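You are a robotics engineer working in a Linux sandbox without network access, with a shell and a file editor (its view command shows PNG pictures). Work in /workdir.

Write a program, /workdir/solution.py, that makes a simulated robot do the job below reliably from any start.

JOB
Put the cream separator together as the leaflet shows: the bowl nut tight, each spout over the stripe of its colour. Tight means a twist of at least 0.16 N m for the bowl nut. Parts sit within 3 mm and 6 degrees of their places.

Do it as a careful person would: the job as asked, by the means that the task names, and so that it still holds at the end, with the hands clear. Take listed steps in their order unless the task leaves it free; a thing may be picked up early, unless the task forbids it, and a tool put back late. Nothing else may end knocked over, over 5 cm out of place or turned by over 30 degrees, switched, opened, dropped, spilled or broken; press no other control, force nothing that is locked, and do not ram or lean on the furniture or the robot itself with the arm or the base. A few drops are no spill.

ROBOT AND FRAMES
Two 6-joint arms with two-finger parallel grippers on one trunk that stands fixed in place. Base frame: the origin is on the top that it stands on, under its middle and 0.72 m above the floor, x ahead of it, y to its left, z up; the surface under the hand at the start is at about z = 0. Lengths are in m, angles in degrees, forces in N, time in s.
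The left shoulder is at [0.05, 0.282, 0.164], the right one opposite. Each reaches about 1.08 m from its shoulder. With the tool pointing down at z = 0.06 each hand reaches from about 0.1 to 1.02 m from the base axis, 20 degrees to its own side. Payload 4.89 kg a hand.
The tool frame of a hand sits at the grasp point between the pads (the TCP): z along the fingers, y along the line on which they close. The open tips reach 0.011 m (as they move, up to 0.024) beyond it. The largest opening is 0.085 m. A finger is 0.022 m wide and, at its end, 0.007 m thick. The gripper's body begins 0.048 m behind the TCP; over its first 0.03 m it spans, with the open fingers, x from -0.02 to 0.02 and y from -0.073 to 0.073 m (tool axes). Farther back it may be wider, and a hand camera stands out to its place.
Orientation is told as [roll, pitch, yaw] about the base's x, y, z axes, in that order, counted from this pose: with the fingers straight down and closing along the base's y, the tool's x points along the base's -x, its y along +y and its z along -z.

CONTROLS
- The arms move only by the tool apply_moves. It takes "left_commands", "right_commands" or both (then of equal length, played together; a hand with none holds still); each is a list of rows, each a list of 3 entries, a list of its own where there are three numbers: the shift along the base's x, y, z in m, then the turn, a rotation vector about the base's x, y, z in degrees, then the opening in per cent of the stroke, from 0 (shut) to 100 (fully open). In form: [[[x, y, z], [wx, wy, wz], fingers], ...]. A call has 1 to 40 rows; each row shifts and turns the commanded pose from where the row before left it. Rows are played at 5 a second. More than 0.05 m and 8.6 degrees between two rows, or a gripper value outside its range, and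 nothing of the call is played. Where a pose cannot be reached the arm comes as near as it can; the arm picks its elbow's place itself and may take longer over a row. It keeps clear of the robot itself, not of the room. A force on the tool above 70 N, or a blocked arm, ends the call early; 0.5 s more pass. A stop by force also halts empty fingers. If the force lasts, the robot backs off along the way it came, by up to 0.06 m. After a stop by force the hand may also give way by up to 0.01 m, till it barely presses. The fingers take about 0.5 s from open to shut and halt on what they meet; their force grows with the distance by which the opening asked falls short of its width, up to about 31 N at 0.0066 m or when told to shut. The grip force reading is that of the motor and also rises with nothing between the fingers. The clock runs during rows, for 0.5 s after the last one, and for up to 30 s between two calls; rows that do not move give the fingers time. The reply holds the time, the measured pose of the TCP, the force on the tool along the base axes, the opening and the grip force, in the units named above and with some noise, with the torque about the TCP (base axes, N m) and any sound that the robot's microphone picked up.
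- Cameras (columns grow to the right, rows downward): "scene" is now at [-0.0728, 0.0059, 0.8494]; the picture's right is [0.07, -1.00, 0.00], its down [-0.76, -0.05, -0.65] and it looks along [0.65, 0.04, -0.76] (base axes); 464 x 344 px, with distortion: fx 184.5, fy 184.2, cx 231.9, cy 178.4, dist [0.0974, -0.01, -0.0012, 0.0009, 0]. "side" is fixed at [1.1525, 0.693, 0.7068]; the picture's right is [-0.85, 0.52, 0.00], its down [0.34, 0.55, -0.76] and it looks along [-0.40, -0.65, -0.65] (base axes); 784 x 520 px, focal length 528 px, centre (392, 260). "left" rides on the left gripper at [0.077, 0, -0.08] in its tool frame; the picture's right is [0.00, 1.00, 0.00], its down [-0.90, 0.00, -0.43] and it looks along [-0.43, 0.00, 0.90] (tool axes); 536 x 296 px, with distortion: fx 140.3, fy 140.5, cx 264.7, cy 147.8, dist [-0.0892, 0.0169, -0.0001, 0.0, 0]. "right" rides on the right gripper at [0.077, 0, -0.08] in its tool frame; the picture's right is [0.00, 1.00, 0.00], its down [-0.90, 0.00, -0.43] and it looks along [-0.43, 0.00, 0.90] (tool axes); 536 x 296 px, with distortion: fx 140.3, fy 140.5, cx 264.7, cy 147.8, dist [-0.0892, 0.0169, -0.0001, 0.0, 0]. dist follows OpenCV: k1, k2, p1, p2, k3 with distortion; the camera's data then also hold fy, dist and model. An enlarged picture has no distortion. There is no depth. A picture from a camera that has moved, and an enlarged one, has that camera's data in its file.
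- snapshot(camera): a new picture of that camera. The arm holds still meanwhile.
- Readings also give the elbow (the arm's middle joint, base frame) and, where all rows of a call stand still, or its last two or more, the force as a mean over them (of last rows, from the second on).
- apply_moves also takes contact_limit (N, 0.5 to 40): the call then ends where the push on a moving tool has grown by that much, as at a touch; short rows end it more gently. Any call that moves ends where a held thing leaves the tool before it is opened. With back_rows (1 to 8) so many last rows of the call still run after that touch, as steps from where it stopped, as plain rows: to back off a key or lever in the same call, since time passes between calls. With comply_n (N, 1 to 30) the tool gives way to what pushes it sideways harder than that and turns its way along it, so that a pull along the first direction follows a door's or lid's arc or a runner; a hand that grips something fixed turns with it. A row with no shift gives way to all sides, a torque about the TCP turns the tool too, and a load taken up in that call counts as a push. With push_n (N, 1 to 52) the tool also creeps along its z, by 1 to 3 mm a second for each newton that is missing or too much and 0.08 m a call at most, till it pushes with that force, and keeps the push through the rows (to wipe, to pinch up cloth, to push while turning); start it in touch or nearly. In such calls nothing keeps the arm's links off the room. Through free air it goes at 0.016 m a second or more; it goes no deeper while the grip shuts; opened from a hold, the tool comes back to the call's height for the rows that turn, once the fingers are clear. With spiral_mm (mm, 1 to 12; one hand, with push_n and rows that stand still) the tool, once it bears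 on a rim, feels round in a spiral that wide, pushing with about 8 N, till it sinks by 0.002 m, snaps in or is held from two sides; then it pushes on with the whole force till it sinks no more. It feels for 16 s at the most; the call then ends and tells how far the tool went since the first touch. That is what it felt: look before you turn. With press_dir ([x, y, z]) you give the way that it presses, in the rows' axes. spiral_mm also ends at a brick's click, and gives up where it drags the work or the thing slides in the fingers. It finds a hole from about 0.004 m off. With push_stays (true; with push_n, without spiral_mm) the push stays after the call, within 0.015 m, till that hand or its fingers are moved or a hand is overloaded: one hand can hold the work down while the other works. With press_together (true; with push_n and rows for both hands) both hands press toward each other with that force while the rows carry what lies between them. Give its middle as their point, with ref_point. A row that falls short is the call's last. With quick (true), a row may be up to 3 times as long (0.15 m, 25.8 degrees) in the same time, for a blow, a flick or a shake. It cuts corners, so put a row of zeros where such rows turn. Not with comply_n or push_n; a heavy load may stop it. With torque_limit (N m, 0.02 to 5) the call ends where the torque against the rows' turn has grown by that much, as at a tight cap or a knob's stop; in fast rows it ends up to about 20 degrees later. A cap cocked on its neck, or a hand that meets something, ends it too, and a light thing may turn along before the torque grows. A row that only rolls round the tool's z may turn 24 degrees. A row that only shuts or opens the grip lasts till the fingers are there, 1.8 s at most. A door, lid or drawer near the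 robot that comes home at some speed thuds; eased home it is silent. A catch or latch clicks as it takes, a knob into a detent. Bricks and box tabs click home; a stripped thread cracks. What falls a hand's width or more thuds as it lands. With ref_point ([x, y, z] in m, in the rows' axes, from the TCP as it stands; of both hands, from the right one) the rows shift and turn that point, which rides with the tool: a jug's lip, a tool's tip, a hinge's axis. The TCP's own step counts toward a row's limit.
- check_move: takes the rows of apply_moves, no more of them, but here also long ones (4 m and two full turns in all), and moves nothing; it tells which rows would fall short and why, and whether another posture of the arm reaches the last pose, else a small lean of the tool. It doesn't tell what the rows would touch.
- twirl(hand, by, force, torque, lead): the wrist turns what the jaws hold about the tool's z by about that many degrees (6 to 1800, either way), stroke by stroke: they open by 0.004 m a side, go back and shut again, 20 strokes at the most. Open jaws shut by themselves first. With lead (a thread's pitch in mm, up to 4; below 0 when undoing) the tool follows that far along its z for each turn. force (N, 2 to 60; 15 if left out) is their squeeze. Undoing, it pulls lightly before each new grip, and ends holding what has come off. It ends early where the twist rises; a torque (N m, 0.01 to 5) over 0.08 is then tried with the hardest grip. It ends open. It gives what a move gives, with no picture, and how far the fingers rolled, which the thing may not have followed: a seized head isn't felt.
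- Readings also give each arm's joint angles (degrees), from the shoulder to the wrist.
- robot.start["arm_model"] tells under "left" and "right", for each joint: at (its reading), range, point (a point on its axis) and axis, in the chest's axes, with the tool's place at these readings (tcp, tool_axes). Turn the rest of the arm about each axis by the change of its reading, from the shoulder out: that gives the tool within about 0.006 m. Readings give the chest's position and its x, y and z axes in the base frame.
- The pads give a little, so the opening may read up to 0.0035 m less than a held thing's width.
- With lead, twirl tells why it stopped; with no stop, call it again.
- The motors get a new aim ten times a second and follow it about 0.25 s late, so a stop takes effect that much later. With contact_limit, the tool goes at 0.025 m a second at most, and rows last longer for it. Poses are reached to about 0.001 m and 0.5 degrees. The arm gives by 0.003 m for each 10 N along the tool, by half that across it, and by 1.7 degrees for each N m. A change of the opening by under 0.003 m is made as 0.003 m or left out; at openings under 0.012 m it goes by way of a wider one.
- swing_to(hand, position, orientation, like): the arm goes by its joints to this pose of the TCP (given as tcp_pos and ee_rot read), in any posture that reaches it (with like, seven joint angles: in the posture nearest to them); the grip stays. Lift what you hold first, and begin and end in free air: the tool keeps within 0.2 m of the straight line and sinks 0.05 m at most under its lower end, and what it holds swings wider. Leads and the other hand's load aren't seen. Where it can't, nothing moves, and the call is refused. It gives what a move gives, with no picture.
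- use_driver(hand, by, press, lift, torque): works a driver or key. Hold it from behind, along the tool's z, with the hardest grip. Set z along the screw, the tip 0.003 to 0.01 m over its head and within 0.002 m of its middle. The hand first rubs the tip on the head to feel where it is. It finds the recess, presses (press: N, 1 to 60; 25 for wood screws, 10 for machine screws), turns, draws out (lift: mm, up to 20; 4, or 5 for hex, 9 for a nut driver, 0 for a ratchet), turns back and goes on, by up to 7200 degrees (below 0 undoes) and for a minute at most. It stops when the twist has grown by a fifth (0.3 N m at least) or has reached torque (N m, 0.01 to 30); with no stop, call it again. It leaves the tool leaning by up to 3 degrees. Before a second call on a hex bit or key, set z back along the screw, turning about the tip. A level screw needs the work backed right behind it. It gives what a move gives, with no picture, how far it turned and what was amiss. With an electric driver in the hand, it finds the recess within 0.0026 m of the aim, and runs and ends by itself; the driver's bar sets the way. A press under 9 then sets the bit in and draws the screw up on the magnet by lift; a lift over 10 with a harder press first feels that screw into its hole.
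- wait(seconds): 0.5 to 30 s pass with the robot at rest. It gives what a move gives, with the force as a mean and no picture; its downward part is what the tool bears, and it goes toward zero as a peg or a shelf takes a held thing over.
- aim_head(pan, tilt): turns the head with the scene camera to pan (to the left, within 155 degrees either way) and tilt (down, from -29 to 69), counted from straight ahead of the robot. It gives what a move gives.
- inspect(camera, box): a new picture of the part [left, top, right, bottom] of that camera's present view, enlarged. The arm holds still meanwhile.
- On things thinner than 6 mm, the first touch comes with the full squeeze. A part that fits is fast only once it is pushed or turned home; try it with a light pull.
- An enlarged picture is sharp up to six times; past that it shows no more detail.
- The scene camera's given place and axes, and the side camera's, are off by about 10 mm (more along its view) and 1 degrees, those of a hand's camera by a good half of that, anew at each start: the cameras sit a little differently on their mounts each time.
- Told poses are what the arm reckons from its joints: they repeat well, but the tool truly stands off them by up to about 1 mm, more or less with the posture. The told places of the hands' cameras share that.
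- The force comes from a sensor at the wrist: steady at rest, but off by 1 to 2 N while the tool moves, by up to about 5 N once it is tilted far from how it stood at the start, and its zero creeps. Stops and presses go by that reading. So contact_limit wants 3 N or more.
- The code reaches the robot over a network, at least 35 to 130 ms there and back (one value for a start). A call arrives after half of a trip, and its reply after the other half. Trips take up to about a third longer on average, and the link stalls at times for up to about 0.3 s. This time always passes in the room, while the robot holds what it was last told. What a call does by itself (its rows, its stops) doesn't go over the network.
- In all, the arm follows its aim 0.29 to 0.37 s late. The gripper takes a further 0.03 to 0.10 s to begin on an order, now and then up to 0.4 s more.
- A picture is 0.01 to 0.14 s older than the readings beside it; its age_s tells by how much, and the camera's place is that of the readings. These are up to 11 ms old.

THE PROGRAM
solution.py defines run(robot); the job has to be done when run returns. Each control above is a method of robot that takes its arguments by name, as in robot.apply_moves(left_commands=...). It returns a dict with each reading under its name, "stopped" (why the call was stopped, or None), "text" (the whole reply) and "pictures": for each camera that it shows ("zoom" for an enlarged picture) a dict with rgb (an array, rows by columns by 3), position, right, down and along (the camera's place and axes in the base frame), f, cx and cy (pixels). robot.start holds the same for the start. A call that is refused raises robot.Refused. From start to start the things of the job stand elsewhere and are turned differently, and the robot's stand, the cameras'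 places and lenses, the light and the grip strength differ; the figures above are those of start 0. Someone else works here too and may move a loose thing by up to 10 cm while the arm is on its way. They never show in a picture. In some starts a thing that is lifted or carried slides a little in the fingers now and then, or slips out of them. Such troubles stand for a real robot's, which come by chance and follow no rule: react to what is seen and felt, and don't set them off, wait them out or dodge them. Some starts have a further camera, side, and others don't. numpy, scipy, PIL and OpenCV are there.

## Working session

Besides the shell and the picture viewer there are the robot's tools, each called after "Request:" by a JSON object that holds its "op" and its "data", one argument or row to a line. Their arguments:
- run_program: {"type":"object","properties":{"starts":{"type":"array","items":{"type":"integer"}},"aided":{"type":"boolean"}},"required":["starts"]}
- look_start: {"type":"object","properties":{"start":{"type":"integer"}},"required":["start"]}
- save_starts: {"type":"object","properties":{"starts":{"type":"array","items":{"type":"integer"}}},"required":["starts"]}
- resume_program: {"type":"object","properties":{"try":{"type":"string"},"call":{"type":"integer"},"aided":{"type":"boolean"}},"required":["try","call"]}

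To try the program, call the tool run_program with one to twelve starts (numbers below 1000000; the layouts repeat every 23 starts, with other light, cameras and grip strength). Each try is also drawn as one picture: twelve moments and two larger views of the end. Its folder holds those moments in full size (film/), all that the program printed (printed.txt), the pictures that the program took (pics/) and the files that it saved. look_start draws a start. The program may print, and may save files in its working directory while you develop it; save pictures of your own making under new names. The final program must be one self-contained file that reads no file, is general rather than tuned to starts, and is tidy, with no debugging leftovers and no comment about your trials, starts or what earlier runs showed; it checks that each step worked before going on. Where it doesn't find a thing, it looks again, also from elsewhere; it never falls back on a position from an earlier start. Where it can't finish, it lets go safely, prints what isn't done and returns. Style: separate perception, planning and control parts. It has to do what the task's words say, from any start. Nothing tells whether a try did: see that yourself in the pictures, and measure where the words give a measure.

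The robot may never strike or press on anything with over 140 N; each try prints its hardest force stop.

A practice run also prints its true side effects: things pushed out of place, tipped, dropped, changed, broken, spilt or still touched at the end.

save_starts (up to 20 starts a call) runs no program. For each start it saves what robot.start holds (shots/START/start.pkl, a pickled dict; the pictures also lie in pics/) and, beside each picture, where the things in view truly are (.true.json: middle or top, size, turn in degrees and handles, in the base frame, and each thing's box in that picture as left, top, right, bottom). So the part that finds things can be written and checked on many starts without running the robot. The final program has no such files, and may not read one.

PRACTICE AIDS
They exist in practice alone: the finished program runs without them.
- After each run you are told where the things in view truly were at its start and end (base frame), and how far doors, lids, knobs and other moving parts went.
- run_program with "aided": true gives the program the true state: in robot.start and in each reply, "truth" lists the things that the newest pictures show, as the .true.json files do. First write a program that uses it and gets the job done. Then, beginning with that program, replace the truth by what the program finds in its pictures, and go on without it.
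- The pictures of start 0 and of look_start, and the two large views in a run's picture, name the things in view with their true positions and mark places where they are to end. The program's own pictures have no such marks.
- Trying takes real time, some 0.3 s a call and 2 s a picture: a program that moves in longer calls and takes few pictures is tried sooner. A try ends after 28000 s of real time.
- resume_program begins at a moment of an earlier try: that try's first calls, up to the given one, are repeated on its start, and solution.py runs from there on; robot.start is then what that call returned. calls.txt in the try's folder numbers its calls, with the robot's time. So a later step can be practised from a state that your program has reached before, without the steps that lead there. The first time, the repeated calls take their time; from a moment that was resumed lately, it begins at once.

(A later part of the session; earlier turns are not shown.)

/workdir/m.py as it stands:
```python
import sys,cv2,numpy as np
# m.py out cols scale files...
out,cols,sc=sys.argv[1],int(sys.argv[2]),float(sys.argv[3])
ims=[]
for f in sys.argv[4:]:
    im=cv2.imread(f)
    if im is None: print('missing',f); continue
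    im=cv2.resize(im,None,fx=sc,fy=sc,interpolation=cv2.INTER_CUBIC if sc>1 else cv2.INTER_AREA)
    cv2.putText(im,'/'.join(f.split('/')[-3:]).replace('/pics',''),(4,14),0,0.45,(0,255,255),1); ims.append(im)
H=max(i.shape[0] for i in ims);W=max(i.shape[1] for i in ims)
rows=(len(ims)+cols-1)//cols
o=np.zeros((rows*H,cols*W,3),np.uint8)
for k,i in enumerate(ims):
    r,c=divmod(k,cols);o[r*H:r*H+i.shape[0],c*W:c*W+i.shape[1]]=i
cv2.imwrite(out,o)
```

View /workdir/tmp/a.png

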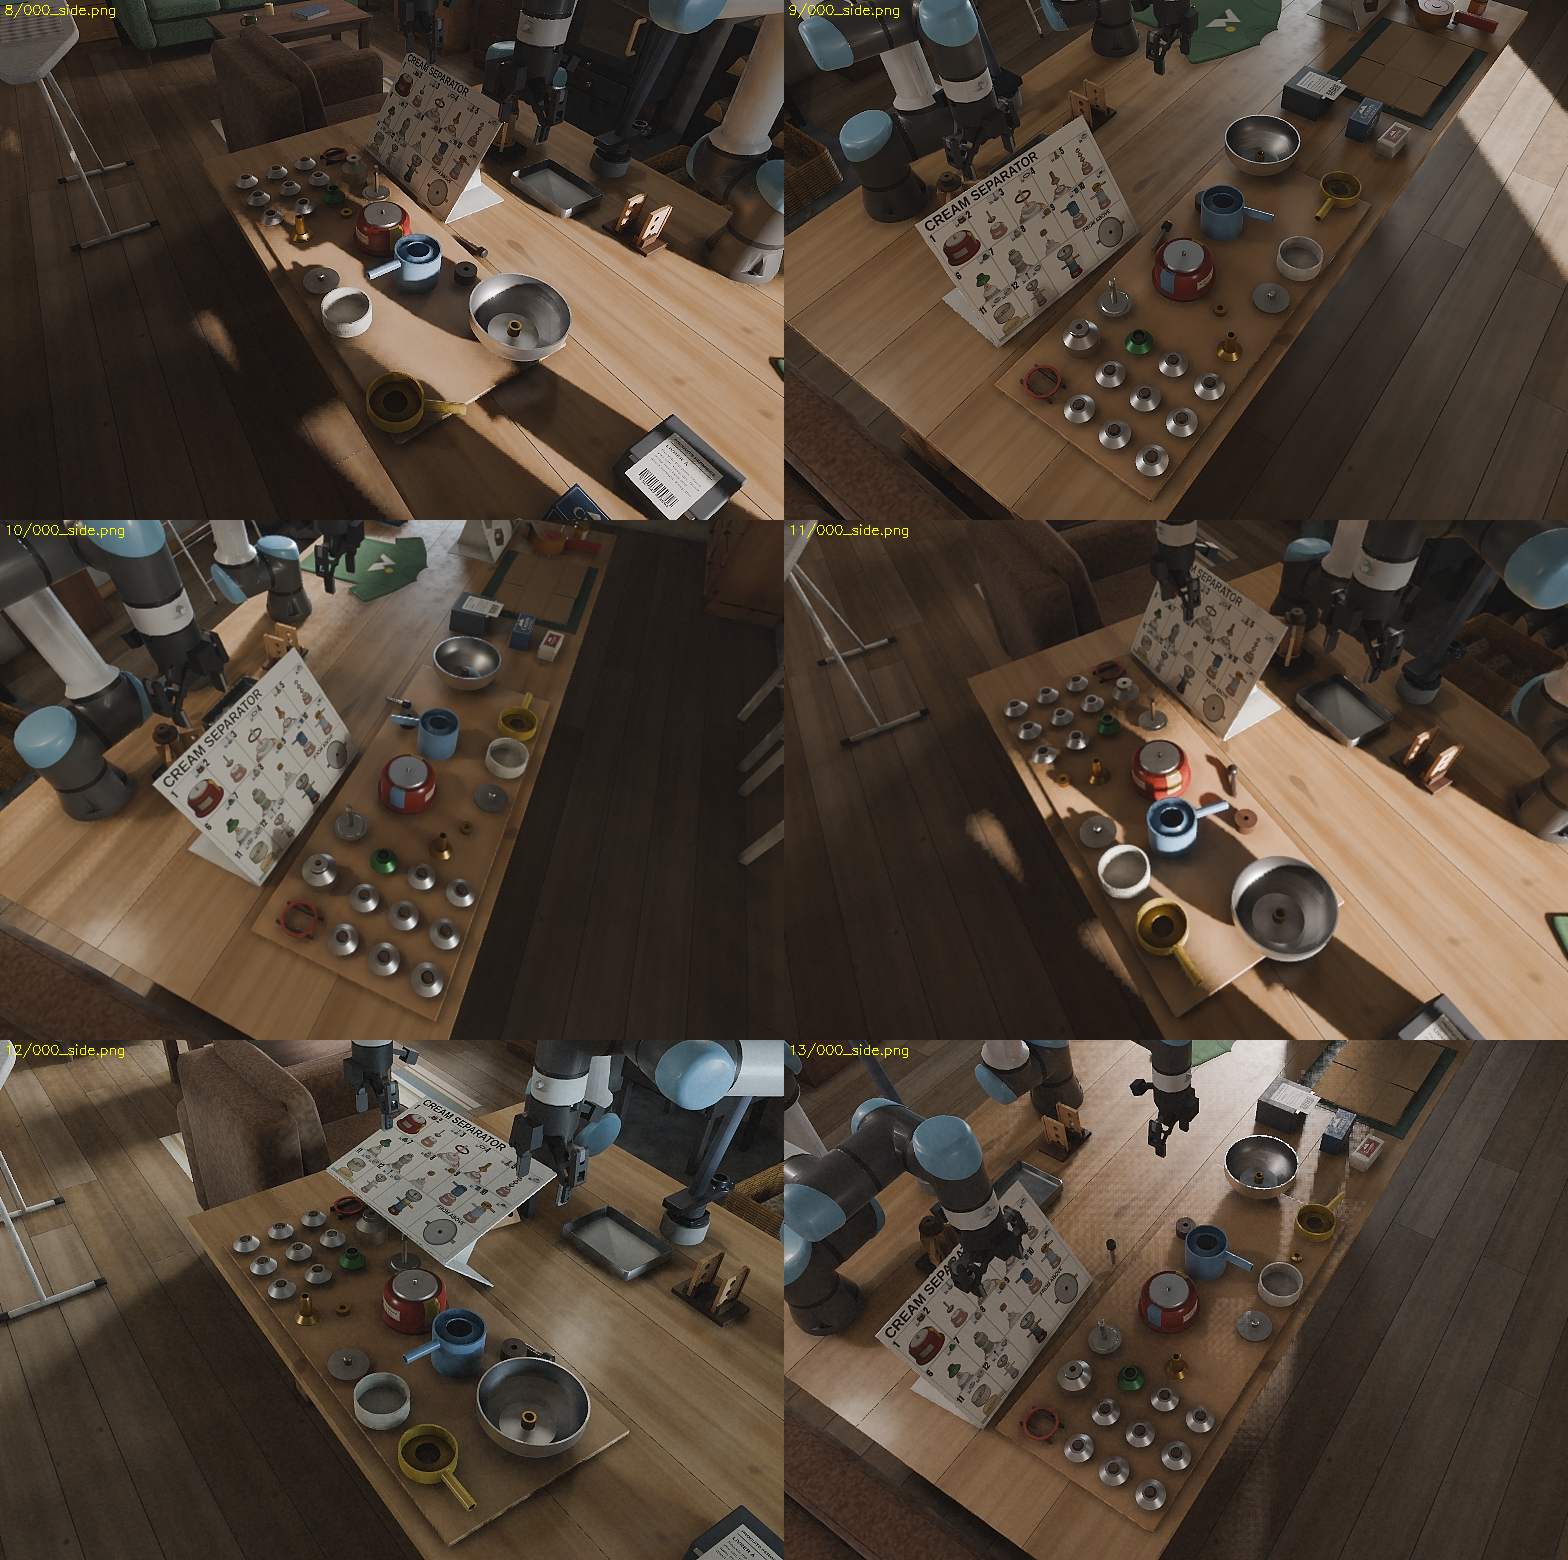

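View /workdir/tmp/b.png

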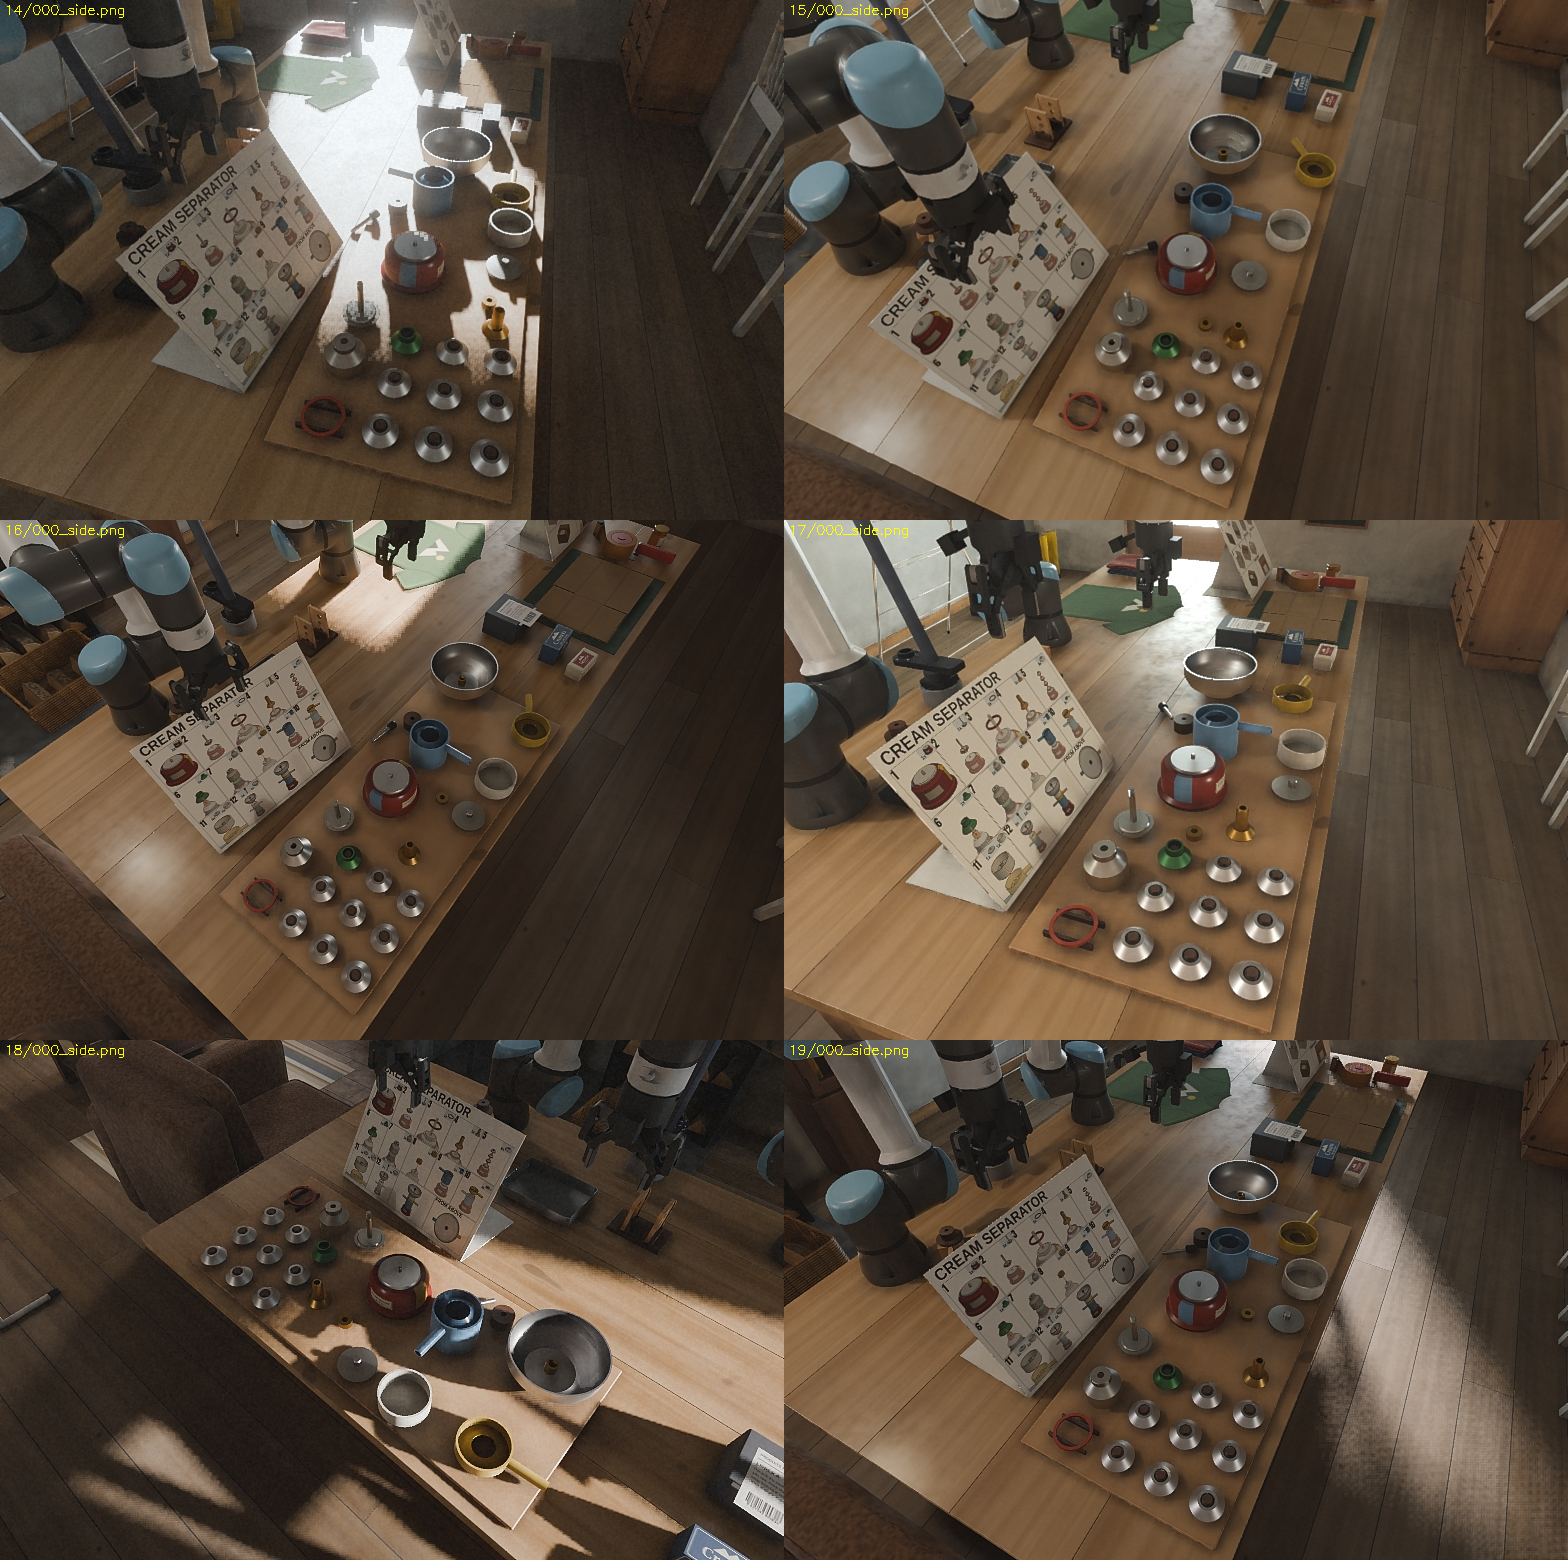

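```bash
cd /workdir; cat > solution.py <<'E'
import numpy as np, time, os, sys, pickle
def move(robot,hand,cur,tgt,rot=(0,0,0),g=100):
    d=np.array(tgt)-np.array(cur); rot=np.array(rot,float)
    n=int(max(1,np.ceil(np.linalg.norm(d)/0.045),np.ceil(np.linalg.norm(rot)/8.5)))
    rows=[[list(d/n),list(rot/n),g]]*n
    t=time.time()
    r=robot.apply_moves(**{hand+'_commands':rows})
    print('move',time.time()-t,n,list(r['pictures'].keys()),r['text'])
    return r
def run(robot):
    print(os.getcwd(),os.listdir('.'),os.path.exists('/workdir/m.py'),sys.version,os.cpu_count())
    print([a for a in dir(robot) if not a.startswith('_')])
    s=robot.start
    r=move(robot,'right',s['right_tcp_pos'],[0.80,-0.28,0.29])
    print(r.keys())
    r=move(robot,'right',r['right_tcp_pos'],[0.80,-0.28,0.16])
    t=time.time(); z=robot.snapshot(camera='right'); print('snap',time.time()-t,z['text'],z.keys())
    for box in ([178,48,358,148],[134,0,402,148],[223,80,313,130],[0,0,536,296],[200,20,300,120]):
        t=time.time(); z=robot.inspect(camera='right',box=box); print('insp',time.time()-t,z['text'],{k:(v if k!='rgb' else v.shape) for k,v in z['pictures']['zoom'].items()})
    print(robot.wait(seconds=0.5)['text'])
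    print(robot.check_move(right_commands=[[[0.3,-0.3,0],[0,0,0],100]]))
    print(robot.check_move(right_commands=[[[0.,0,0],[0,0,200],100]]))
    print(r['truth'])
E
```

```text
(no output)
```

Request:
{"op": "run_program", "data": {
  "starts": [0],
  "aided": true
}}

```text
start 0: the program ran to its end; ended at 5 s after 11 calls; force stops 0; side effects: none; picture: runs/003_start0/film.png
truly, at the start (base frame, m): bowl foot middle [0.664, -0.132, 0.058], turned -93.0 degrees; brass distributor middle [0.822, -0.125, 0.039], turned -15.0 degrees; cone disc middle [0.921, -0.386, 0.03], turned 90.0 degrees; cone disc middle [0.921, -0.296, 0.03], turned 90.0 degrees; rubber ring middle [0.656, -0.386, 0.025], turned 90.0 degrees; cone disc middle [0.921, -0.206, 0.03], turned 90.0 degrees; cone disc middle [0.836, -0.386, 0.03], turned 90.0 degrees; cone disc middle [0.836, -0.296, 0.03], turned 90.0 degrees; bowl hood middle [0.656, -0.271, 0.042], turned 90.0 degrees; cone disc middle [0.836, -0.206, 0.03], turned 90.0 degrees; cone disc middle [0.751, -0.386, 0.03], turned 90.0 degrees; cone disc middle [0.751, -0.296, 0.03], turned 90.0 degrees; milk tank middle [0.681, 0.34, 0.05], turned 68.0 degrees; green top cone middle [0.751, -0.206, 0.036], turned 90.0 degrees; blue milk spout middle [0.76, 0.139, 0.053], turned 0.0 degrees; tap stopper middle [0.571, 0.088, 0.015], turned 72.0 degrees
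truly, at the end (base frame, m): bowl foot middle [0.664, -0.132, 0.058], turned -93.0 degrees; brass distributor middle [0.822, -0.125, 0.039], turned -15.0 degrees; cone disc middle [0.921, -0.386, 0.03], turned 90.0 degrees; cone disc middle [0.921, -0.296, 0.03], turned 90.0 degrees; rubber ring middle [0.656, -0.386, 0.025], turned 90.0 degrees; cone disc middle [0.921, -0.206, 0.03], turned 90.0 degrees; cone disc middle [0.836, -0.386, 0.03], turned 90.0 degrees; cone disc middle [0.836, -0.296, 0.03], turned 90.0 degrees; bowl hood middle [0.656, -0.271, 0.042], turned 90.0 degrees; cone disc middle [0.836, -0.206, 0.03], turned 90.0 degrees; cone disc middle [0.751, -0.386, 0.03], turned 90.0 degrees; cone disc middle [0.751, -0.296, 0.03], turned 90.0 degrees; milk tank middle [0.681, 0.34, 0.05], turned 68.0 degrees; green top cone middle [0.751, -0.206, 0.036], turned 90.0 degrees; blue milk spout middle [0.76, 0.139, 0.053], turned 0.0 degrees; tap stopper middle [0.571, 0.088, 0.015], turned 72.0 degrees
.086], 'yaw': 0.0, 'tilt': 0, 'foot_top_z': [0.01, 0.096]}, {'name': 'tap stopper', 'centre': [0.571, 0.088, 0.015], 'size': [0.022, 0.022, 0.083], 'yaw': 72.0, 'tilt': 75, 'foot_top_z': [-0.009, 0.038]}], 'pictures': {}}
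[{'name': 'bowl foot', 'centre': [0.664, -0.132, 0.058], 'size': [0.072, 0.072, 0.096], 'yaw': -93.0, 'tilt': 0, 'foot_top_z': [0.01, 0.106]}, {'name': 'brass distributor', 'centre': [0.822, -0.125, 0.039], 'size': [0.052, 0.052, 0.058], 'yaw': -15.0, 'tilt': 0, 'foot_top_z': [0.01, 0.068]}, {'name': 'cone disc', 'centre': [0.921, -0.386, 0.03], 'size': [0.058, 0.058, 0.016], 'yaw': 90.0, 'tilt': 0, 'foot_top_z': [0.022, 0.038]}, {'name': 'cone disc', 'centre': [0.921, -0.296, 0.03], 'size': [0.058, 0.058, 0.016], 'yaw': 90.0, 'tilt': 0, 'foot_top_z': [0.022, 0.038]}, {'name': 'rubber ring', 'centre': [0.656, -0.386, 0.025], 'size': [0.071, 0.071, 0.005], 'yaw': 90.0, 'tilt': 0, 'foot_top_z': [0.022, 0.027]}, {'name': 'cone disc', 'centre': [0.921, -0.206, 0.03], 'size': [0.058, 0.058, 0.016], 'yaw': 90.0, 'tilt': 0, 'foot_top_z': [0.022, 0.038]}, {'name': 'cone disc', 'centre': [0.836, -0.386, 0.03], 'size': [0.058, 0.058, 0.016], 'yaw': 90.0, 'tilt': 0, 'foot_top_z': [0.022, 0.038]}, {'name': 'cone disc', 'centre': [0.836, -0.296, 0.03], 'size': [0.058, 0.058, 0.016], 'yaw': 90.0, 'tilt': 0, 'foot_top_z': [0.022, 0.038]}, {'name': 'bowl hood', 'centre': [0.656, -0.271, 0.042], 'size': [0.071, 0.071, 0.064], 'yaw': 90.0, 'tilt': 0, 'foot_top_z': [0.01, 0.074]}, {'name': 'cone disc', 'centre': [0.836, -0.206, 0.03], 'size': [0.058, 0.058, 0.016], 'yaw': 90.0, 'tilt': 0, 'foot_top_z': [0.022, 0.038]}, {'name': 'cone disc', 'centre': [0.751, -0.386, 0.03], 'size': [0.058, 0.058, 0.016], 'yaw': 90.0, 'tilt': 0, 'foot_top_z': [0.022, 0.038]}, {'name': 'cone disc', 'centre': [0.751, -0.296, 0.03], 'size': [0.058, 0.058, 0.016], 'yaw': 90.0, 'tilt': 0, 'foot_top_z': [0.022, 0.038]}, {'name': 'milk tank', 'centre': [0.681, 0.34, 0.05], 'size': [0.184, 0.184, 0.08], 'yaw': 68.0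, 'tilt': 0, 'foot_top_z': [0.01, 0.09]}, {'name': 'green top cone', 'centre': [0.751, -0.206, 0.036], 'size': [0.058, 0.058, 0.027], 'yaw': 90.0, 'tilt': 0, 'foot_top_z': [0.022, 0.049]}, {'name': 'blue milk spout', 'centre': [0.76, 0.139, 0.053], 'size': [0.166, 0.097, 0.086], 'yaw': 0.0, 'tilt': 0, 'foot_top_z': [0.01, 0.096]}, {'name': 'tap stopper', 'centre': [0.571, 0.088, 0.015], 'size': [0.022, 0.022, 0.083], 'yaw': 72.0, 'tilt': 75, 'foot_top_z': [-0.009, 0.038]}]
```

```bash
cd /workdir; cut -c1-700 runs/003_start0/printed.txt; ls runs/003_start0/pics; python3 m.py tmp/a.png 2 1.4 runs/003_start0/pics/00[3-9]_*.png
```

```text
/workdir/runs/003_start0 ['.link', 'solution.py', 'printed.txt', 'pics'] True 3.13.15 (main, Aug  5 2026, 12:25:43) [GCC 15.3.0] 2
['Refused', 'start']
move 1.9446160793304443 5 [] time: 1.7
left_tcp_pos: [0.6198, 0.2447, 0.2837]
left_ee_rot: [0.0, 0.0, 0.0]
left_contact_force: [0.1, 0.0, 0.3]
left_moment: [-0.01, 0.02, 0.0]
left_gripper_width: 0.0853
left_grasp_force: 0.1
left_joint angles: [4.2, 11.2, 0.0, 86.8, 98.1, 90.0, 4.2]
left_elbow: [0.142, 0.407, 0.5809]
right_tcp_pos: [0.8002, -0.2803, 0.29]
right_ee_rot: [0.0, 0.1, 0.0]
right_contact_force: [-0.3, 0.2, 0.0]
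right_moment: [-0.05, -0.05, -0.01]
right_gripper_width: 0.0853
right_grasp_force: 0.1
right_joint angles: [0.4, 36.1, 0.0, 50.2, 86.2, 90.0, 0.5]
right_elbow: [0.311, -0.411, 0.5069]
right joints allow a turn about the tool's z of: [170.0, -170.0]
chest position: [0.0002, -0.0001, 0.1639]
chest axes: [[1.0, 0.0, 0.0], [0.0, 1.0, 0.0], [0.0, 0.0, 1.0]]
head pan, tilt: [3.9, 49.4]
dict_keys(['stopped', 'text', 'time', 'left_tcp_pos', 'left_ee_rot', 'left_contact_force', 'left_moment', 'left_gripper_width', 'left_grasp_force', 'left_joint angles', 'left_elbow', 'right_tcp_pos', 'right_ee_rot', 'right_contact_force', 'right_moment', 'right_gripper_width', 'right_grasp_force', 'right_joint angles', 'right_elbow', "right joints allow a turn about the tool's z of", 'chest position', 'chest axes', 'head pan, tilt', 'truth', 'pictures'])
move 1.3752193450927734 3 [] time: 3.1
left_tcp_pos: [0.6198, 0.2447, 0.2837]
left_ee_rot: [0.0, 0.0, 0.0]
left_contact_force: [-0.1, 0.1, 0.0]
left_moment: [-0.02, -0.02, 0.0]
left_gripper_width: 0.0853
left_grasp_force: 0.0
left_joint angles: [4.2, 11.2, 0.0, 86.8, 98.1, 90.0, 4.2]
left_elbow: [0.142, 0.407, 0.5809]
right_tcp_pos: [0.8, -0.2796, 0.1601]
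right_ee_rot: [0.0, 0.0, 0.0]
right_contact_force: [-0.6, 0.4, 0.6]
right_moment: [-0.06, -0.08, 0.0]
right_gripper_width: 0.0853
right_grasp_force: 0.1
right_joint angles: [0.5, 37.9, 0.0, 66.4, 104.3, 90.0, 0.5]
right_elbow: [0.3211, -0.4109, 0.499]
right joints allow a turn about the tool's z of: [170.0, -170.0]
chest position: [0.0002, -0.0001, 0.1639]
chest axes: [[1.0, 0.0, 0.0], [0.0, 1.0, 0.0], [0.0, 0.0, 1.0]]
head pan, tilt: [3.9, 49.4]
snap 1.6428649425506592 taken dict_keys(['stopped', 'text', 'taken', 'truth', 'pictures'])
insp 0.7541449069976807 2.71 times; it has an f, cx and cy of its own {'position': array([ 0.7224, -0.28  ,  0.2398]), 'right': array([ 0.0014,  1.    , -0.001 ]), 'down': array([ 9.016e-01, -7.000e-04,  4.327e-01]), 'along': array([ 0.4327, -0.0015, -0.9016]), 'f': 380.1, 'cx': 257.6, 'cy': 292.9, 'age_s': 0.039, 'rgb': (294, 536, 3)}
insp 0.7414305210113525 1.75 times; it has an f, cx and cy of its own {'position': array([ 0.7224, -0.28  ,  0.2398]), 'right': array([ 0.0013,  1.    , -0.001 ]), 'down': array([ 9.015e-01, -7.000e-04,  4.329e-01]), 'along': array([ 0.4329, -0.0014, -0.9015]), 'f': 245.9, 'cx': 261.4, 'cy': 293.0, 'age_s': 0.039, 'rgb': (294, 536, 3)}
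insp 0.6260113716125488 5.64 times; it has an f, cx and cy of its own {'position': array([ 0.7224, -0.28  ,  0.2398]), 'right': array([ 1.3e-03,  1.0e+00, -9.0e-04]), 'down': array([ 9.014e-01, -7.000e-04,  4.330e-01]), 'along': array([ 0.433 , -0.0014, -0.9014]), 'f': 791.1, 'cx': 248.5, 'cy': 394.1, 'age_s': 0.029, 'rgb': (294, 536, 3)}
insp 0.7412436008453369 0.90 times; it has an f, cx and cy of its own {'position': array([ 0.7224, -0.28  ,  0.2398]), 'right': array([ 1.3e-03,  1.0e+00, -9.0e-04]), 'down': array([ 9.014e-01, -7.000e-04,  4.331e-01]), 'along': array([ 0.4331, -0.0014, -0.9014]), 'f': 126.9, 'cx': 265.7, 'cy': 146.3, 'age_s': 0.052, 'rgb': (294, 536, 3)}
insp 0.6088597774505615 2.63 times; it has an f, cx and cy of its own {'position': array([ 0.7224, -0.28  ,  0.2399]), 'right': array([ 1.4e-03,  1.0e+00, -9.0e-04]), 'down': array([ 9.014e-01, -8.000e-04,  4.331e-01]), 'along': array([ 0.4331, -0.0014, -0.9014]), 'f': 369.3, 'cx': 310.7, 'cy': 366.8, 'age_s': 0.029, 'rgb': (294, 536, 3)}
time: 4.7
left_tcp_pos: [0.6198, 0.2447, 0.2837]
left_ee_rot: [0.0, 0.0, 0.0]
left_contact_force: [0.2, -0.1, 0.2]
left_mean force: [0.01, -0.06, 0.17]
left_moment: [0.0, 0.02, 0.0]
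left_gripper_width: 0.0853
left_grasp_force: 0.1
left_joint angles: [4.2, 11.2, 0.0, 86.8, 98.1, 90.0, 4.2]
left_elbow: [0.142, 0.407, 0.5809]
right_tcp_pos: [0.8, -0.2796, 0.1603]
right_ee_rot: [0.0, -0.1, 0.0]
right_contact_force: [-0.7, 0.4, 0.6]
right_mean force: [-0.35, 0.22, 0.36]
right_moment: [-0.06, -0.08, 0.0]
right_gripper_width: 0.0853
right_grasp_force: 0.1
right_joint angles: [0.5, 37.9, 0.0, 66.4, 104.4, 90.0, 0.5]
right_elbow: [0.3211, -0.4109, 0.499]
chest position: [0.0002, -0.0001, 0.1639]
chest axes: [[1.0, 0.0, 0.0], [0.0, 1.0, 0.0], [0.0, 0.0, 1.0]]
head pan, tilt: [3.9, 49.4]
{'stopped': None, 'text': 'right hand would fall short: row 1 (row 1: joint 3 at its end (1 is at the shoulder); short by 0.207 m and 0.0 degrees; no clear posture reaches the last pose from here)', 'right hand would fall short': 'row 1 (row 1: joint 3 at its end (1 is at the shoulder); short by 0.207 m and 0.0 degrees; no clear posture reaches the last pose from here)', 'truth': [{'name': 'bowl foot', 'centre': [0.664, -0.132, 0.058], 'size': [0.072, 0.072, 0.096], 'yaw': -93.0, 'tilt': 0, 'foot_top_z': [0.01, 0.106]}, {'name': 'brass distributor', 'centre': [0.822, -0.125, 0.039], 'size': [0.052, 0.052, 0.058], 'yaw': -15.0, 'tilt': 0, 'foot_top_z': [0.01, 0.068]}, {'name': 'cone disc', 'c
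{'stopped': None, 'text': 'right hand would fall short: row 1 (row 1: joint 6 at its end (1 is at the shoulder); short by 0.001 m and 24.0 degrees; another posture of the arm reaches the last pose)', 'right hand would fall short': 'row 1 (row 1: joint 6 at its end (1 is at the shoulder); short by 0.001 m and 24.0 degrees; another posture of the arm reaches the last pose)', 'truth': [{'name': 'bowl foot', 'centre': [0.664, -0.132, 0.058], 'size': [0.072, 0.072, 0.096], 'yaw': -93.0, 'tilt': 0, 'foot_top_z': [0.01, 0.106]}, {'name': 'brass distributor', 'centre': [0.822, -0.125, 0.039], 'size': [0.052, 0.052, 0.058], 'yaw': -15.0, 'tilt': 0, 'foot_top_z': [0.01, 0.068]}, {'name': 'cone disc', 
[{'name': 'bowl foot', 'centre': [0.664, -0.132, 0.058], 'size': [0.072, 0.072, 0.096], 'yaw': -93.0, 'tilt': 0, 'foot_top_z': [0.01, 0.106]}, {'name': 'brass distributor', 'centre': [0.822, -0.125, 0.039], 'size': [0.052, 0.052, 0.058], 'yaw': -15.0, 'tilt': 0, 'foot_top_z': [0.01, 0.068]}, {'name': 'cone disc', 'centre': [0.921, -0.386, 0.03], 'size': [0.058, 0.058, 0.016], 'yaw': 90.0, 'tilt': 0, 'foot_top_z': [0.022, 0.038]}, {'name': 'cone disc', 'centre': [0.921, -0.296, 0.03], 'size': [0.058, 0.058, 0.016], 'yaw': 90.0, 'tilt': 0, 'foot_top_z': [0.022, 0.038]}, {'name': 'rubber ring', 'centre': [0.656, -0.386, 0.025], 'size': [0.071, 0.071, 0.005], 'yaw': 90.0, 'tilt': 0, 'foot_top_z'
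000_left.json
000_left.png
000_right.json
000_right.png
000_scene.json
000_scene.png
000_side.json
000_side.png
003_right.json
003_right.png
004_zoom.json
004_zoom.png
005_zoom.json
005_zoom.png
006_zoom.json
006_zoom.png
007_zoom.json
007_zoom.png
008_zoom.json
008_zoom.png
```

View /workdir/tmp/a.png

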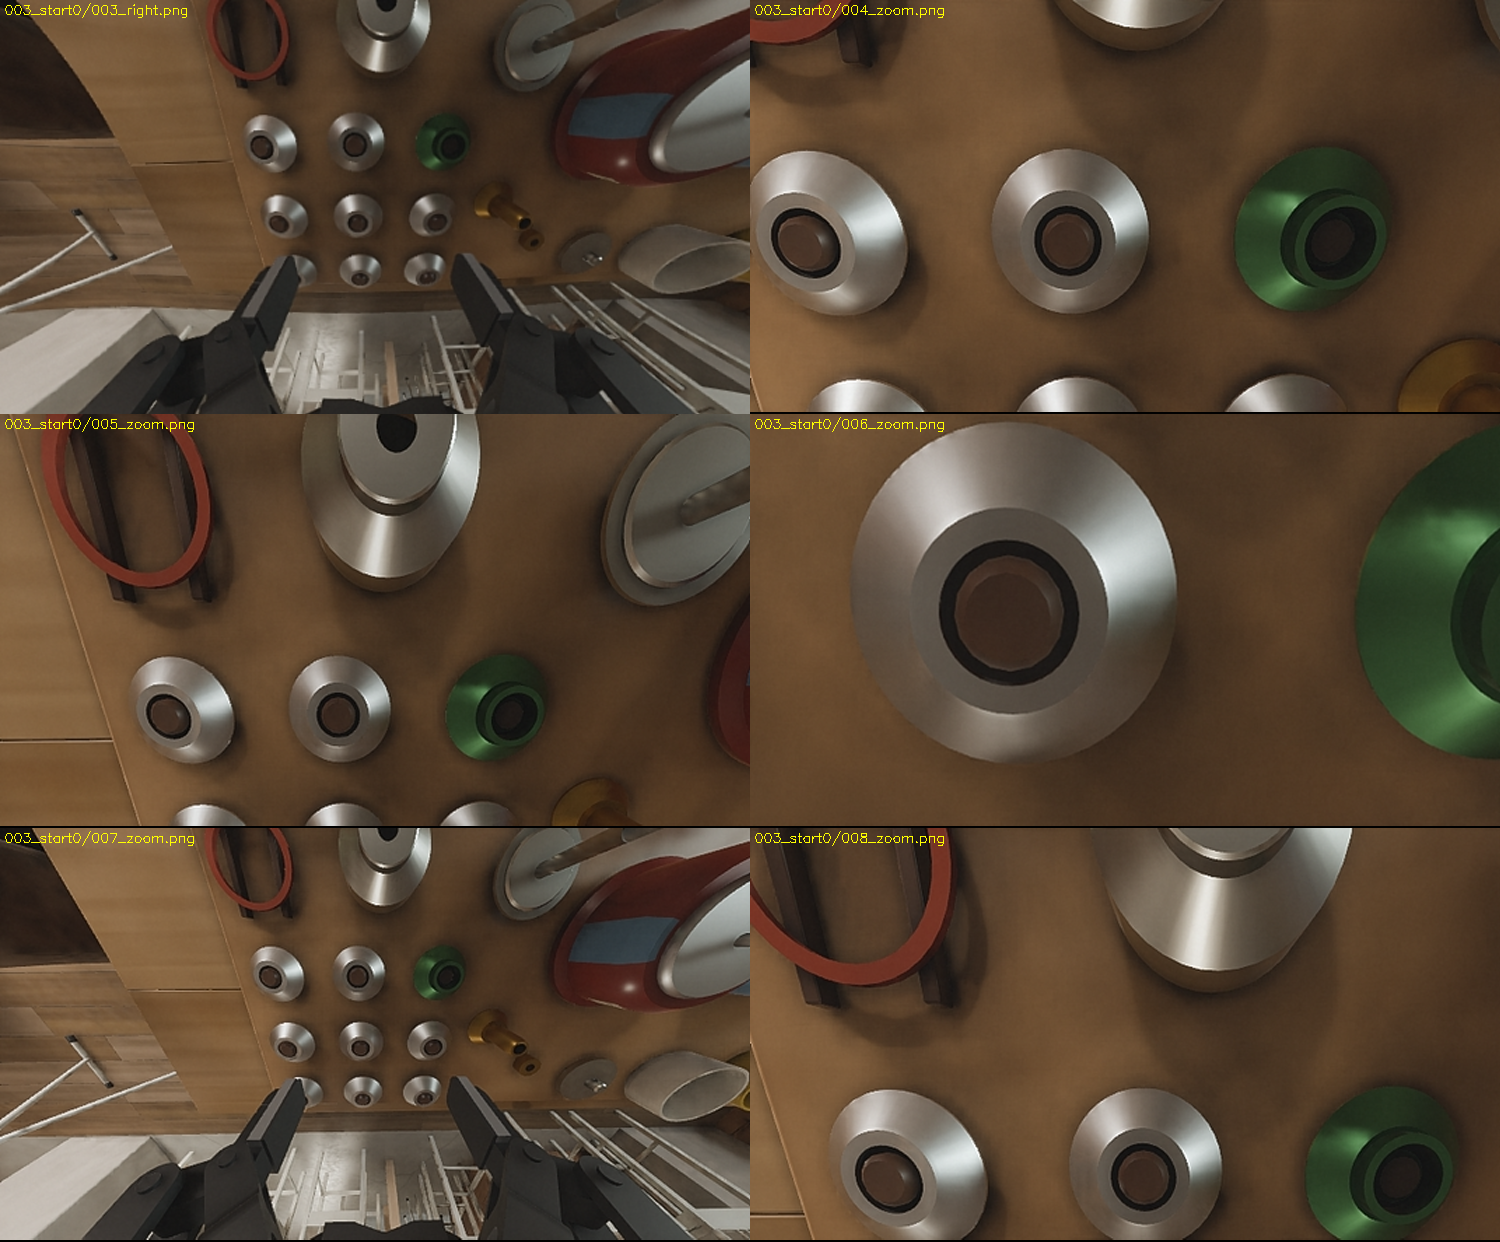

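```bash
mkdir -p /workdir/dev; cd /workdir; cat > dev/base.py <<'E'
import numpy as np, cv2, pickle, time
from scipy.spatial.transform import Rotation as Rot
R0=np.diag([-1.,1,-1])
def rot(axis,deg): return Rot.from_euler(axis,deg,degrees=True).as_matrix()
def tool(yaw=0,pitch=0,roll=0):
    "pitch>0: fingers lean away from the camera"
    return rot('z',yaw)@rot('y',-pitch)@rot('x',roll)@R0
CAM_P=np.array([0.077,0,-0.08])
class Rig:
    def __init__(s,robot):
        s.robot=robot; s.r=dict(robot.start); s.g={'left':100,'right':100}; s.log=[]
        s.lens={h:robot.start['pictures'][h] for h in ('left','right')} if 'left' in robot.start.get('pictures',{}) else None
        if s.lens is None: s.lens={h:robot.snapshot(camera=h)['pictures'][h] for h in ('left','right')}
        p=s.lens['left']; Rc=np.column_stack([p['right'],p['down'],p['along']]); P,R=s.pose('left')
        s.cR=R.T@Rc; s.cP=R.T@(p['position']-P)
    def pose(s,h): return np.array(s.r[h+'_tcp_pos']), Rot.from_euler('xyz',s.r[h+'_ee_rot'],degrees=True).as_matrix()@R0
    def call(s,name,**k):
        r=getattr(s.robot,name)(**k); s.r.update(r)
        if r['stopped']: print('STOPPED',name,r['stopped'])
        return r
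    def go(s,h,p=None,R=None,g=None,step=0.045,hold=0,**k):
        P,R1=s.pose(h); p=P if p is None else np.array(p,float); R=R1 if R is None else R
        if g is not None: s.g[h]=g
        w=Rot.from_matrix(R@R1.T).as_rotvec(degrees=True); d=p-P
        n=int(max(1,np.ceil(np.linalg.norm(d)/step),np.ceil(np.linalg.norm(w)/8.5)))
        rows=[[(d/n).tolist(),(w/n).tolist(),s.g[h]]]*n+[[[0,0,0],[0,0,0],s.g[h]]]*hold
        for i in range(0,len(rows),40):
            r=s.call('apply_moves',**{h+'_commands':rows[i:i+40]},**k)
            if r['stopped']: break
        return r
    def show(s,h,tag=''):
        r=s.r; print(tag,'t',r['time'],'p',r[h+'_tcp_pos'],'rot',r[h+'_ee_rot'],'F',r[h+'_contact_force'],'M',r[h+'_moment'],'w',r[h+'_gripper_width'],'gf',r[h+'_grasp_force'],r.get('sound',''))
    def look(s,h,c,rad,tag='',hgt=None):
        P,R=s.pose(h); C=P+R@s.cP; Rc=R@s.cR; L=s.lens[h]
        hgt=rad if hgt is None else hgt
        a=np.linspace(0,2*np.pi,16); pts=np.vstack([np.c_[rad*np.cos(a),rad*np.sin(a),a*0+z] for z in(-hgt,hgt)])+c
        q=(pts-C)@Rc
        q=q[q[:,2]>0.02]
        if not len(q): return
        x=q[:,:2]/q[:,2:]; r2=np.minimum((x**2).sum(1,keepdims=True),5); k=L['dist']
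        uv=x*(1+k[0]*r2+k[1]*r2**2)*L['f']+[L['cx'],L['cy']]
        lo=np.clip(uv.min(0)-3,0,[536,296]);hi=np.clip(uv.max(0)+3,0,[536,296])
        if (hi-lo).min()<10: return
        z=s.robot.inspect(camera=h,box=[int(lo[0]),int(lo[1]),int(hi[0]),int(hi[1])])
        pic=z['pictures']['zoom']; s.log.append(dict(tag=tag,hand=h,pic=pic,tcp=(P,R),w=s.r[h+'_gripper_width'],truth=z.get('truth'))); return pic
    def side(s,c,rad,tag=''):
        L=s.robot.start['pictures'].get('side') or s.robot.snapshot(camera='side')['pictures']['side']
        Rc=np.column_stack([L['right'],L['down'],L['along']]); q=(np.array(c)-L['position'])@Rc
        uv=q[:2]/q[2]*L['f']+[L['cx'],L['cy']]; m=rad/q[2]*L['f']+10
        z=s.robot.inspect(camera='side',box=[int(max(0,uv[0]-m)),int(max(0,uv[1]-m)),int(min(784,uv[0]+m)),int(min(520,uv[1]+m))])
        s.log.append(dict(tag=tag,hand='side',pic=z['pictures']['zoom'],truth=z.get('truth')))
    def save(s): pickle.dump(s.log,open('log.pkl','wb'))
E
cat > solution.py <<'E'
import sys; sys.path.insert(0,'/workdir/dev')
from base import *
def run(robot):
    g=Rig(robot); print(g.cP,g.cR)
    T=dict(foot=([.664,-.132,.058],.042,.05),dist=([.822,-.125,.039],.034,.032),disc=([.836,-.296,.03],.035,.01),disc2=([.751,-.386,.03],.035,.01),disc3=([.921,-.206,.03],.035,.01),ring=([.656,-.386,.025],.045,.01),hood=([.656,-.271,.042],.042,.034),
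       green=([.751,-.206,.036],.035,.016),base=([.731,-.001,.05],.08,.045),nut=([.89,-.065,.016],.03,.012),
       blue=([.77,.139,.053],.095,.045),tank=([.681,.34,.05],.1,.042),stopper=([.571,.088,.015],.055,.015),stand=([.63,.185,.025],.04,.02),
       float=([.925,.07,.018],.055,.015),chamber=([.92,.20,.03],.06,.025),yellow=([.92,.36,.025],.09,.02))
    def shots(h,names):
        for n in names:
            c,r,hh=T[n]; g.look(h,np.array(c),r,n,hh)
    for n in T: g.side(T[n][0],T[n][1],n)
    h='right'
    g.go(h,[.78,-.25,.30])
    for p,yaw,pit in [([.80,-.28,.2],0,0),([.76,-.2,.16],0,0),([.78,-.17,.16],90,0),([.80,-.06,.17],90,0),([.72,-.30,.15],150,0),([.74,-.3,.15],60,0),([.76,-.2,.16],-30,0),([.76,-.3,.16],-90,0),([.76,-.12,.16],-90,0),([.78,-.2,.16],-150,0)]:
        g.go(h,p,tool(yaw,pit)); g.show(h)
        P,R=g.pose(h); C=P+R@g.cP; A=R@g.cR[:,2]
        names=[n for n in ['foot','dist','disc','disc2','disc3','ring','hood','green','base','nut'] if (lambda d:np.linalg.norm(d)<.33 and d@A/np.linalg.norm(d)>.7)(np.array(T[n][0])-C)]
        shots(h,names)
    g.go(h,[.76,-.35,.3],tool(-60));g.go(h,[.7,-.4,.35],tool(0))
    h='left'
    g.go(h,[.75,.2,.3])
    for p,yaw,pit in [([.72,.14,.18],0,0),([.84,.1,.18],0,0),([.86,.28,.18],0,0),([.72,.33,.2],0,0),([.70,.16,.18],-90,0),([.86,.25,.16],-90,0),([.84,.05,.16],-90,0),([.84,.1,.17],-150,0),([.7,.1,.2],-150,0),([.75,.1,.2],-30,0),([.7,.06,.2],90,0),([.86,.2,.17],90,0),([.75,.3,.2],90,0),([.85,.3,.17],150,0)]:
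        g.go(h,p,tool(yaw,pit)); g.show(h)
        P,R=g.pose(h); C=P+R@g.cP; A=R@g.cR[:,2]
        names=[n for n in ['base','nut','blue','tank','stopper','stand','float','chamber','yellow','dist'] if (lambda d:np.linalg.norm(d)<.35 and d@A/np.linalg.norm(d)>.7)(np.array(T[n][0])-C)]
        shots(h,names)
    g.save()
E
```

```text
(no output)
```

Request:
{"op": "run_program", "data": {
  "starts": [0]
}}

```text
start 0: the program ran to its end; ended at 81 s after 178 calls; force stops 0; side effects: none; picture: runs/004_start0/film.png
truly, at the start (base frame, m): bowl foot middle [0.664, -0.132, 0.058], turned -93.0 degrees; brass distributor middle [0.822, -0.125, 0.039], turned -15.0 degrees; cone disc middle [0.921, -0.386, 0.03], turned 90.0 degrees; cone disc middle [0.921, -0.296, 0.03], turned 90.0 degrees; rubber ring middle [0.656, -0.386, 0.025], turned 90.0 degrees; cone disc middle [0.921, -0.206, 0.03], turned 90.0 degrees; cone disc middle [0.836, -0.386, 0.03], turned 90.0 degrees; cone disc middle [0.836, -0.296, 0.03], turned 90.0 degrees; bowl hood middle [0.656, -0.271, 0.042], turned 90.0 degrees; cone disc middle [0.836, -0.206, 0.03], turned 90.0 degrees; cone disc middle [0.751, -0.386, 0.03], turned 90.0 degrees; cone disc middle [0.751, -0.296, 0.03], turned 90.0 degrees; milk tank middle [0.681, 0.34, 0.05], turned 68.0 degrees; green top cone middle [0.751, -0.206, 0.036], turned 90.0 degrees; blue milk spout middle [0.76, 0.139, 0.053], turned 0.0 degrees; tap stopper middle [0.571, 0.088, 0.015], turned 72.0 degrees
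truly, at the end (base frame, m): bowl foot middle [0.664, -0.132, 0.058], turned -93.0 degrees; brass distributor middle [0.822, -0.125, 0.039], turned -15.0 degrees; cone disc middle [0.921, -0.386, 0.03], turned 90.0 degrees; cone disc middle [0.921, -0.296, 0.03], turned 90.0 degrees; rubber ring middle [0.656, -0.386, 0.025], turned 90.0 degrees; cone disc middle [0.921, -0.206, 0.03], turned 90.0 degrees; cone disc middle [0.836, -0.386, 0.03], turned 90.0 degrees; cone disc middle [0.836, -0.296, 0.03], turned 90.0 degrees; bowl hood middle [0.656, -0.271, 0.042], turned 90.0 degrees; cone disc middle [0.836, -0.206, 0.03], turned 90.0 degrees; cone disc middle [0.751, -0.386, 0.03], turned 90.0 degrees; cone disc middle [0.751, -0.296, 0.03], turned 90.0 degrees; milk tank middle [0.681, 0.34, 0.05], turned 68.0 degrees; green top cone middle [0.751, -0.206, 0.036], turned 90.0 degrees; blue milk spout middle [0.76, 0.139, 0.053], turned 0.0 degrees; tap stopper middle [0.571, 0.088, 0.015], turned 72.0 degrees
0.0] F [-0.5, 0.0, -0.1] M [0.0, -0.07, -0.01] w 0.0853 gf 0.0 
 t 13.7 p [0.801, -0.0615, 0.1705] rot [0.1, -0.3, 89.8] F [-0.1, 0.5, 0.1] M [-0.07, -0.01, 0.0] w 0.0853 gf 0.0 
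 t 16.7 p [0.7194, -0.3002, 0.1495] rot [0.0, 0.3, 150.0] F [-0.2, 0.2, 0.0] M [-0.02, 0.0, 0.0] w 0.0853 gf 0.0 
 t 21.2 p [0.7403, -0.2984, 0.15] rot [-0.3, -0.1, 59.9] F [-0.4, -0.2, 0.0] M [0.02, -0.05, -0.01] w 0.0853 gf 0.0 
 t 24.9 p [0.7602, -0.2003, 0.1595] rot [0.3, -0.3, -29.9] F [0.1, -0.2, -0.1] M [0.02, 0.01, 0.0] w 0.0853 gf 0.0 
 t 28.1 p [0.7601, -0.3006, 0.16] rot [-0.2, 0.3, -89.8] F [0.4, 1.0, -0.1] M [-0.15, 0.06, -0.01] w 0.0853 gf 0.0 
 t 30.4 p [0.7597, -0.1201, 0.1599] rot [0.1, -0.1, -89.9] F [-0.2, 0.4, 0.2] M [-0.04, -0.03, 0.0] w 0.0853 gf 0.0 
 t 33.5 p [0.7798, -0.2007, 0.1607] rot [0.2, 0.0, -150.3] F [-0.1, 0.7, 0.3] M [-0.1, 0.0, 0.0] w 0.0853 gf 0.0 
 t 42.7 p [0.7202, 0.1402, 0.1808] rot [0.1, 0.0, 0.0] F [-0.3, 0.7, -0.2] M [-0.1, -0.04, 0.02] w 0.0853 gf 0.1 
 t 44.6 p [0.8396, 0.0996, 0.1797] rot [0.1, 0.1, 0.0] F [-0.1, -0.3, 0.1] M [0.04, -0.03, -0.01] w 0.0853 gf 0.1 
 t 47.0 p [0.8598, 0.2812, 0.1798] rot [-0.3, 0.0, -0.1] F [0.1, -0.2, -0.1] M [0.05, 0.0, -0.01] w 0.0853 gf 0.0 
 t 49.8 p [0.7203, 0.3296, 0.2006] rot [-0.1, 0.0, 0.0] F [0.4, 0.2, -0.5] M [-0.01, 0.04, 0.01] w 0.0853 gf 0.0 
 t 54.0 p [0.701, 0.1603, 0.1801] rot [0.1, -0.2, -89.7] F [0.2, 0.4, -0.5] M [-0.05, 0.02, -0.02] w 0.0853 gf 0.0 
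 t 56.1 p [0.8595, 0.2503, 0.1595] rot [-0.1, -0.2, -90.2] F [-0.9, -0.3, -0.8] M [0.05, -0.16, 0.0] w 0.0853 gf 0.0 
 t 58.4 p [0.8394, 0.0487, 0.1602] rot [0.1, 0.2, -90.2] F [-0.1, 0.9, -0.4] M [-0.11, -0.02, -0.02] w 0.0853 gf 0.0 
 t 61.3 p [0.8404, 0.1001, 0.1698] rot [0.2, 0.1, -149.7] F [-0.8, -0.1, -0.1] M [0.02, -0.14, -0.01] w 0.0853 gf 0.0 
 t 64.3 p [0.7002, 0.0995, 0.2002] rot [0.0, 0.0, -150.0] F [-0.2, 0.1, -0.1] M [0.0, -0.05, 0.01] w 0.0853 gf 0.0 
 t 68.5 p [0.7503, 0.0999, 0.1999] rot [0.0, 0.1, -30.0] F [-0.6, -0.1, -0.2] M [0.01, -0.1, 0.03] w 0.0853 gf 0.1 
 t 72.9 p [0.6994, 0.0593, 0.1998] rot [-0.1, -0.4, 90.0] F [0.2, 0.4, -0.2] M [-0.04, 0.04, -0.01] w 0.0853 gf 0.1 
 t 75.1 p [0.8597, 0.1998, 0.1694] rot [0.0, 0.2, 89.8] F [-0.5, -0.5, -0.1] M [0.07, -0.08, 0.01] w 0.0853 gf 0.1 
 t 77.4 p [0.7496, 0.3001, 0.2011] rot [-0.3, 0.2, 89.8] F [-0.4, 0.2, -0.1] M [0.0, -0.07, -0.01] w 0.0853 gf 0.0 
 t 80.2 p [0.8502, 0.2998, 0.1698] rot [0.3, 0.0, 150.2] F [-0.7, 0.3, -0.7] M [-0.06, -0.11, 0.01] w 0.0853 gf 0.1
```

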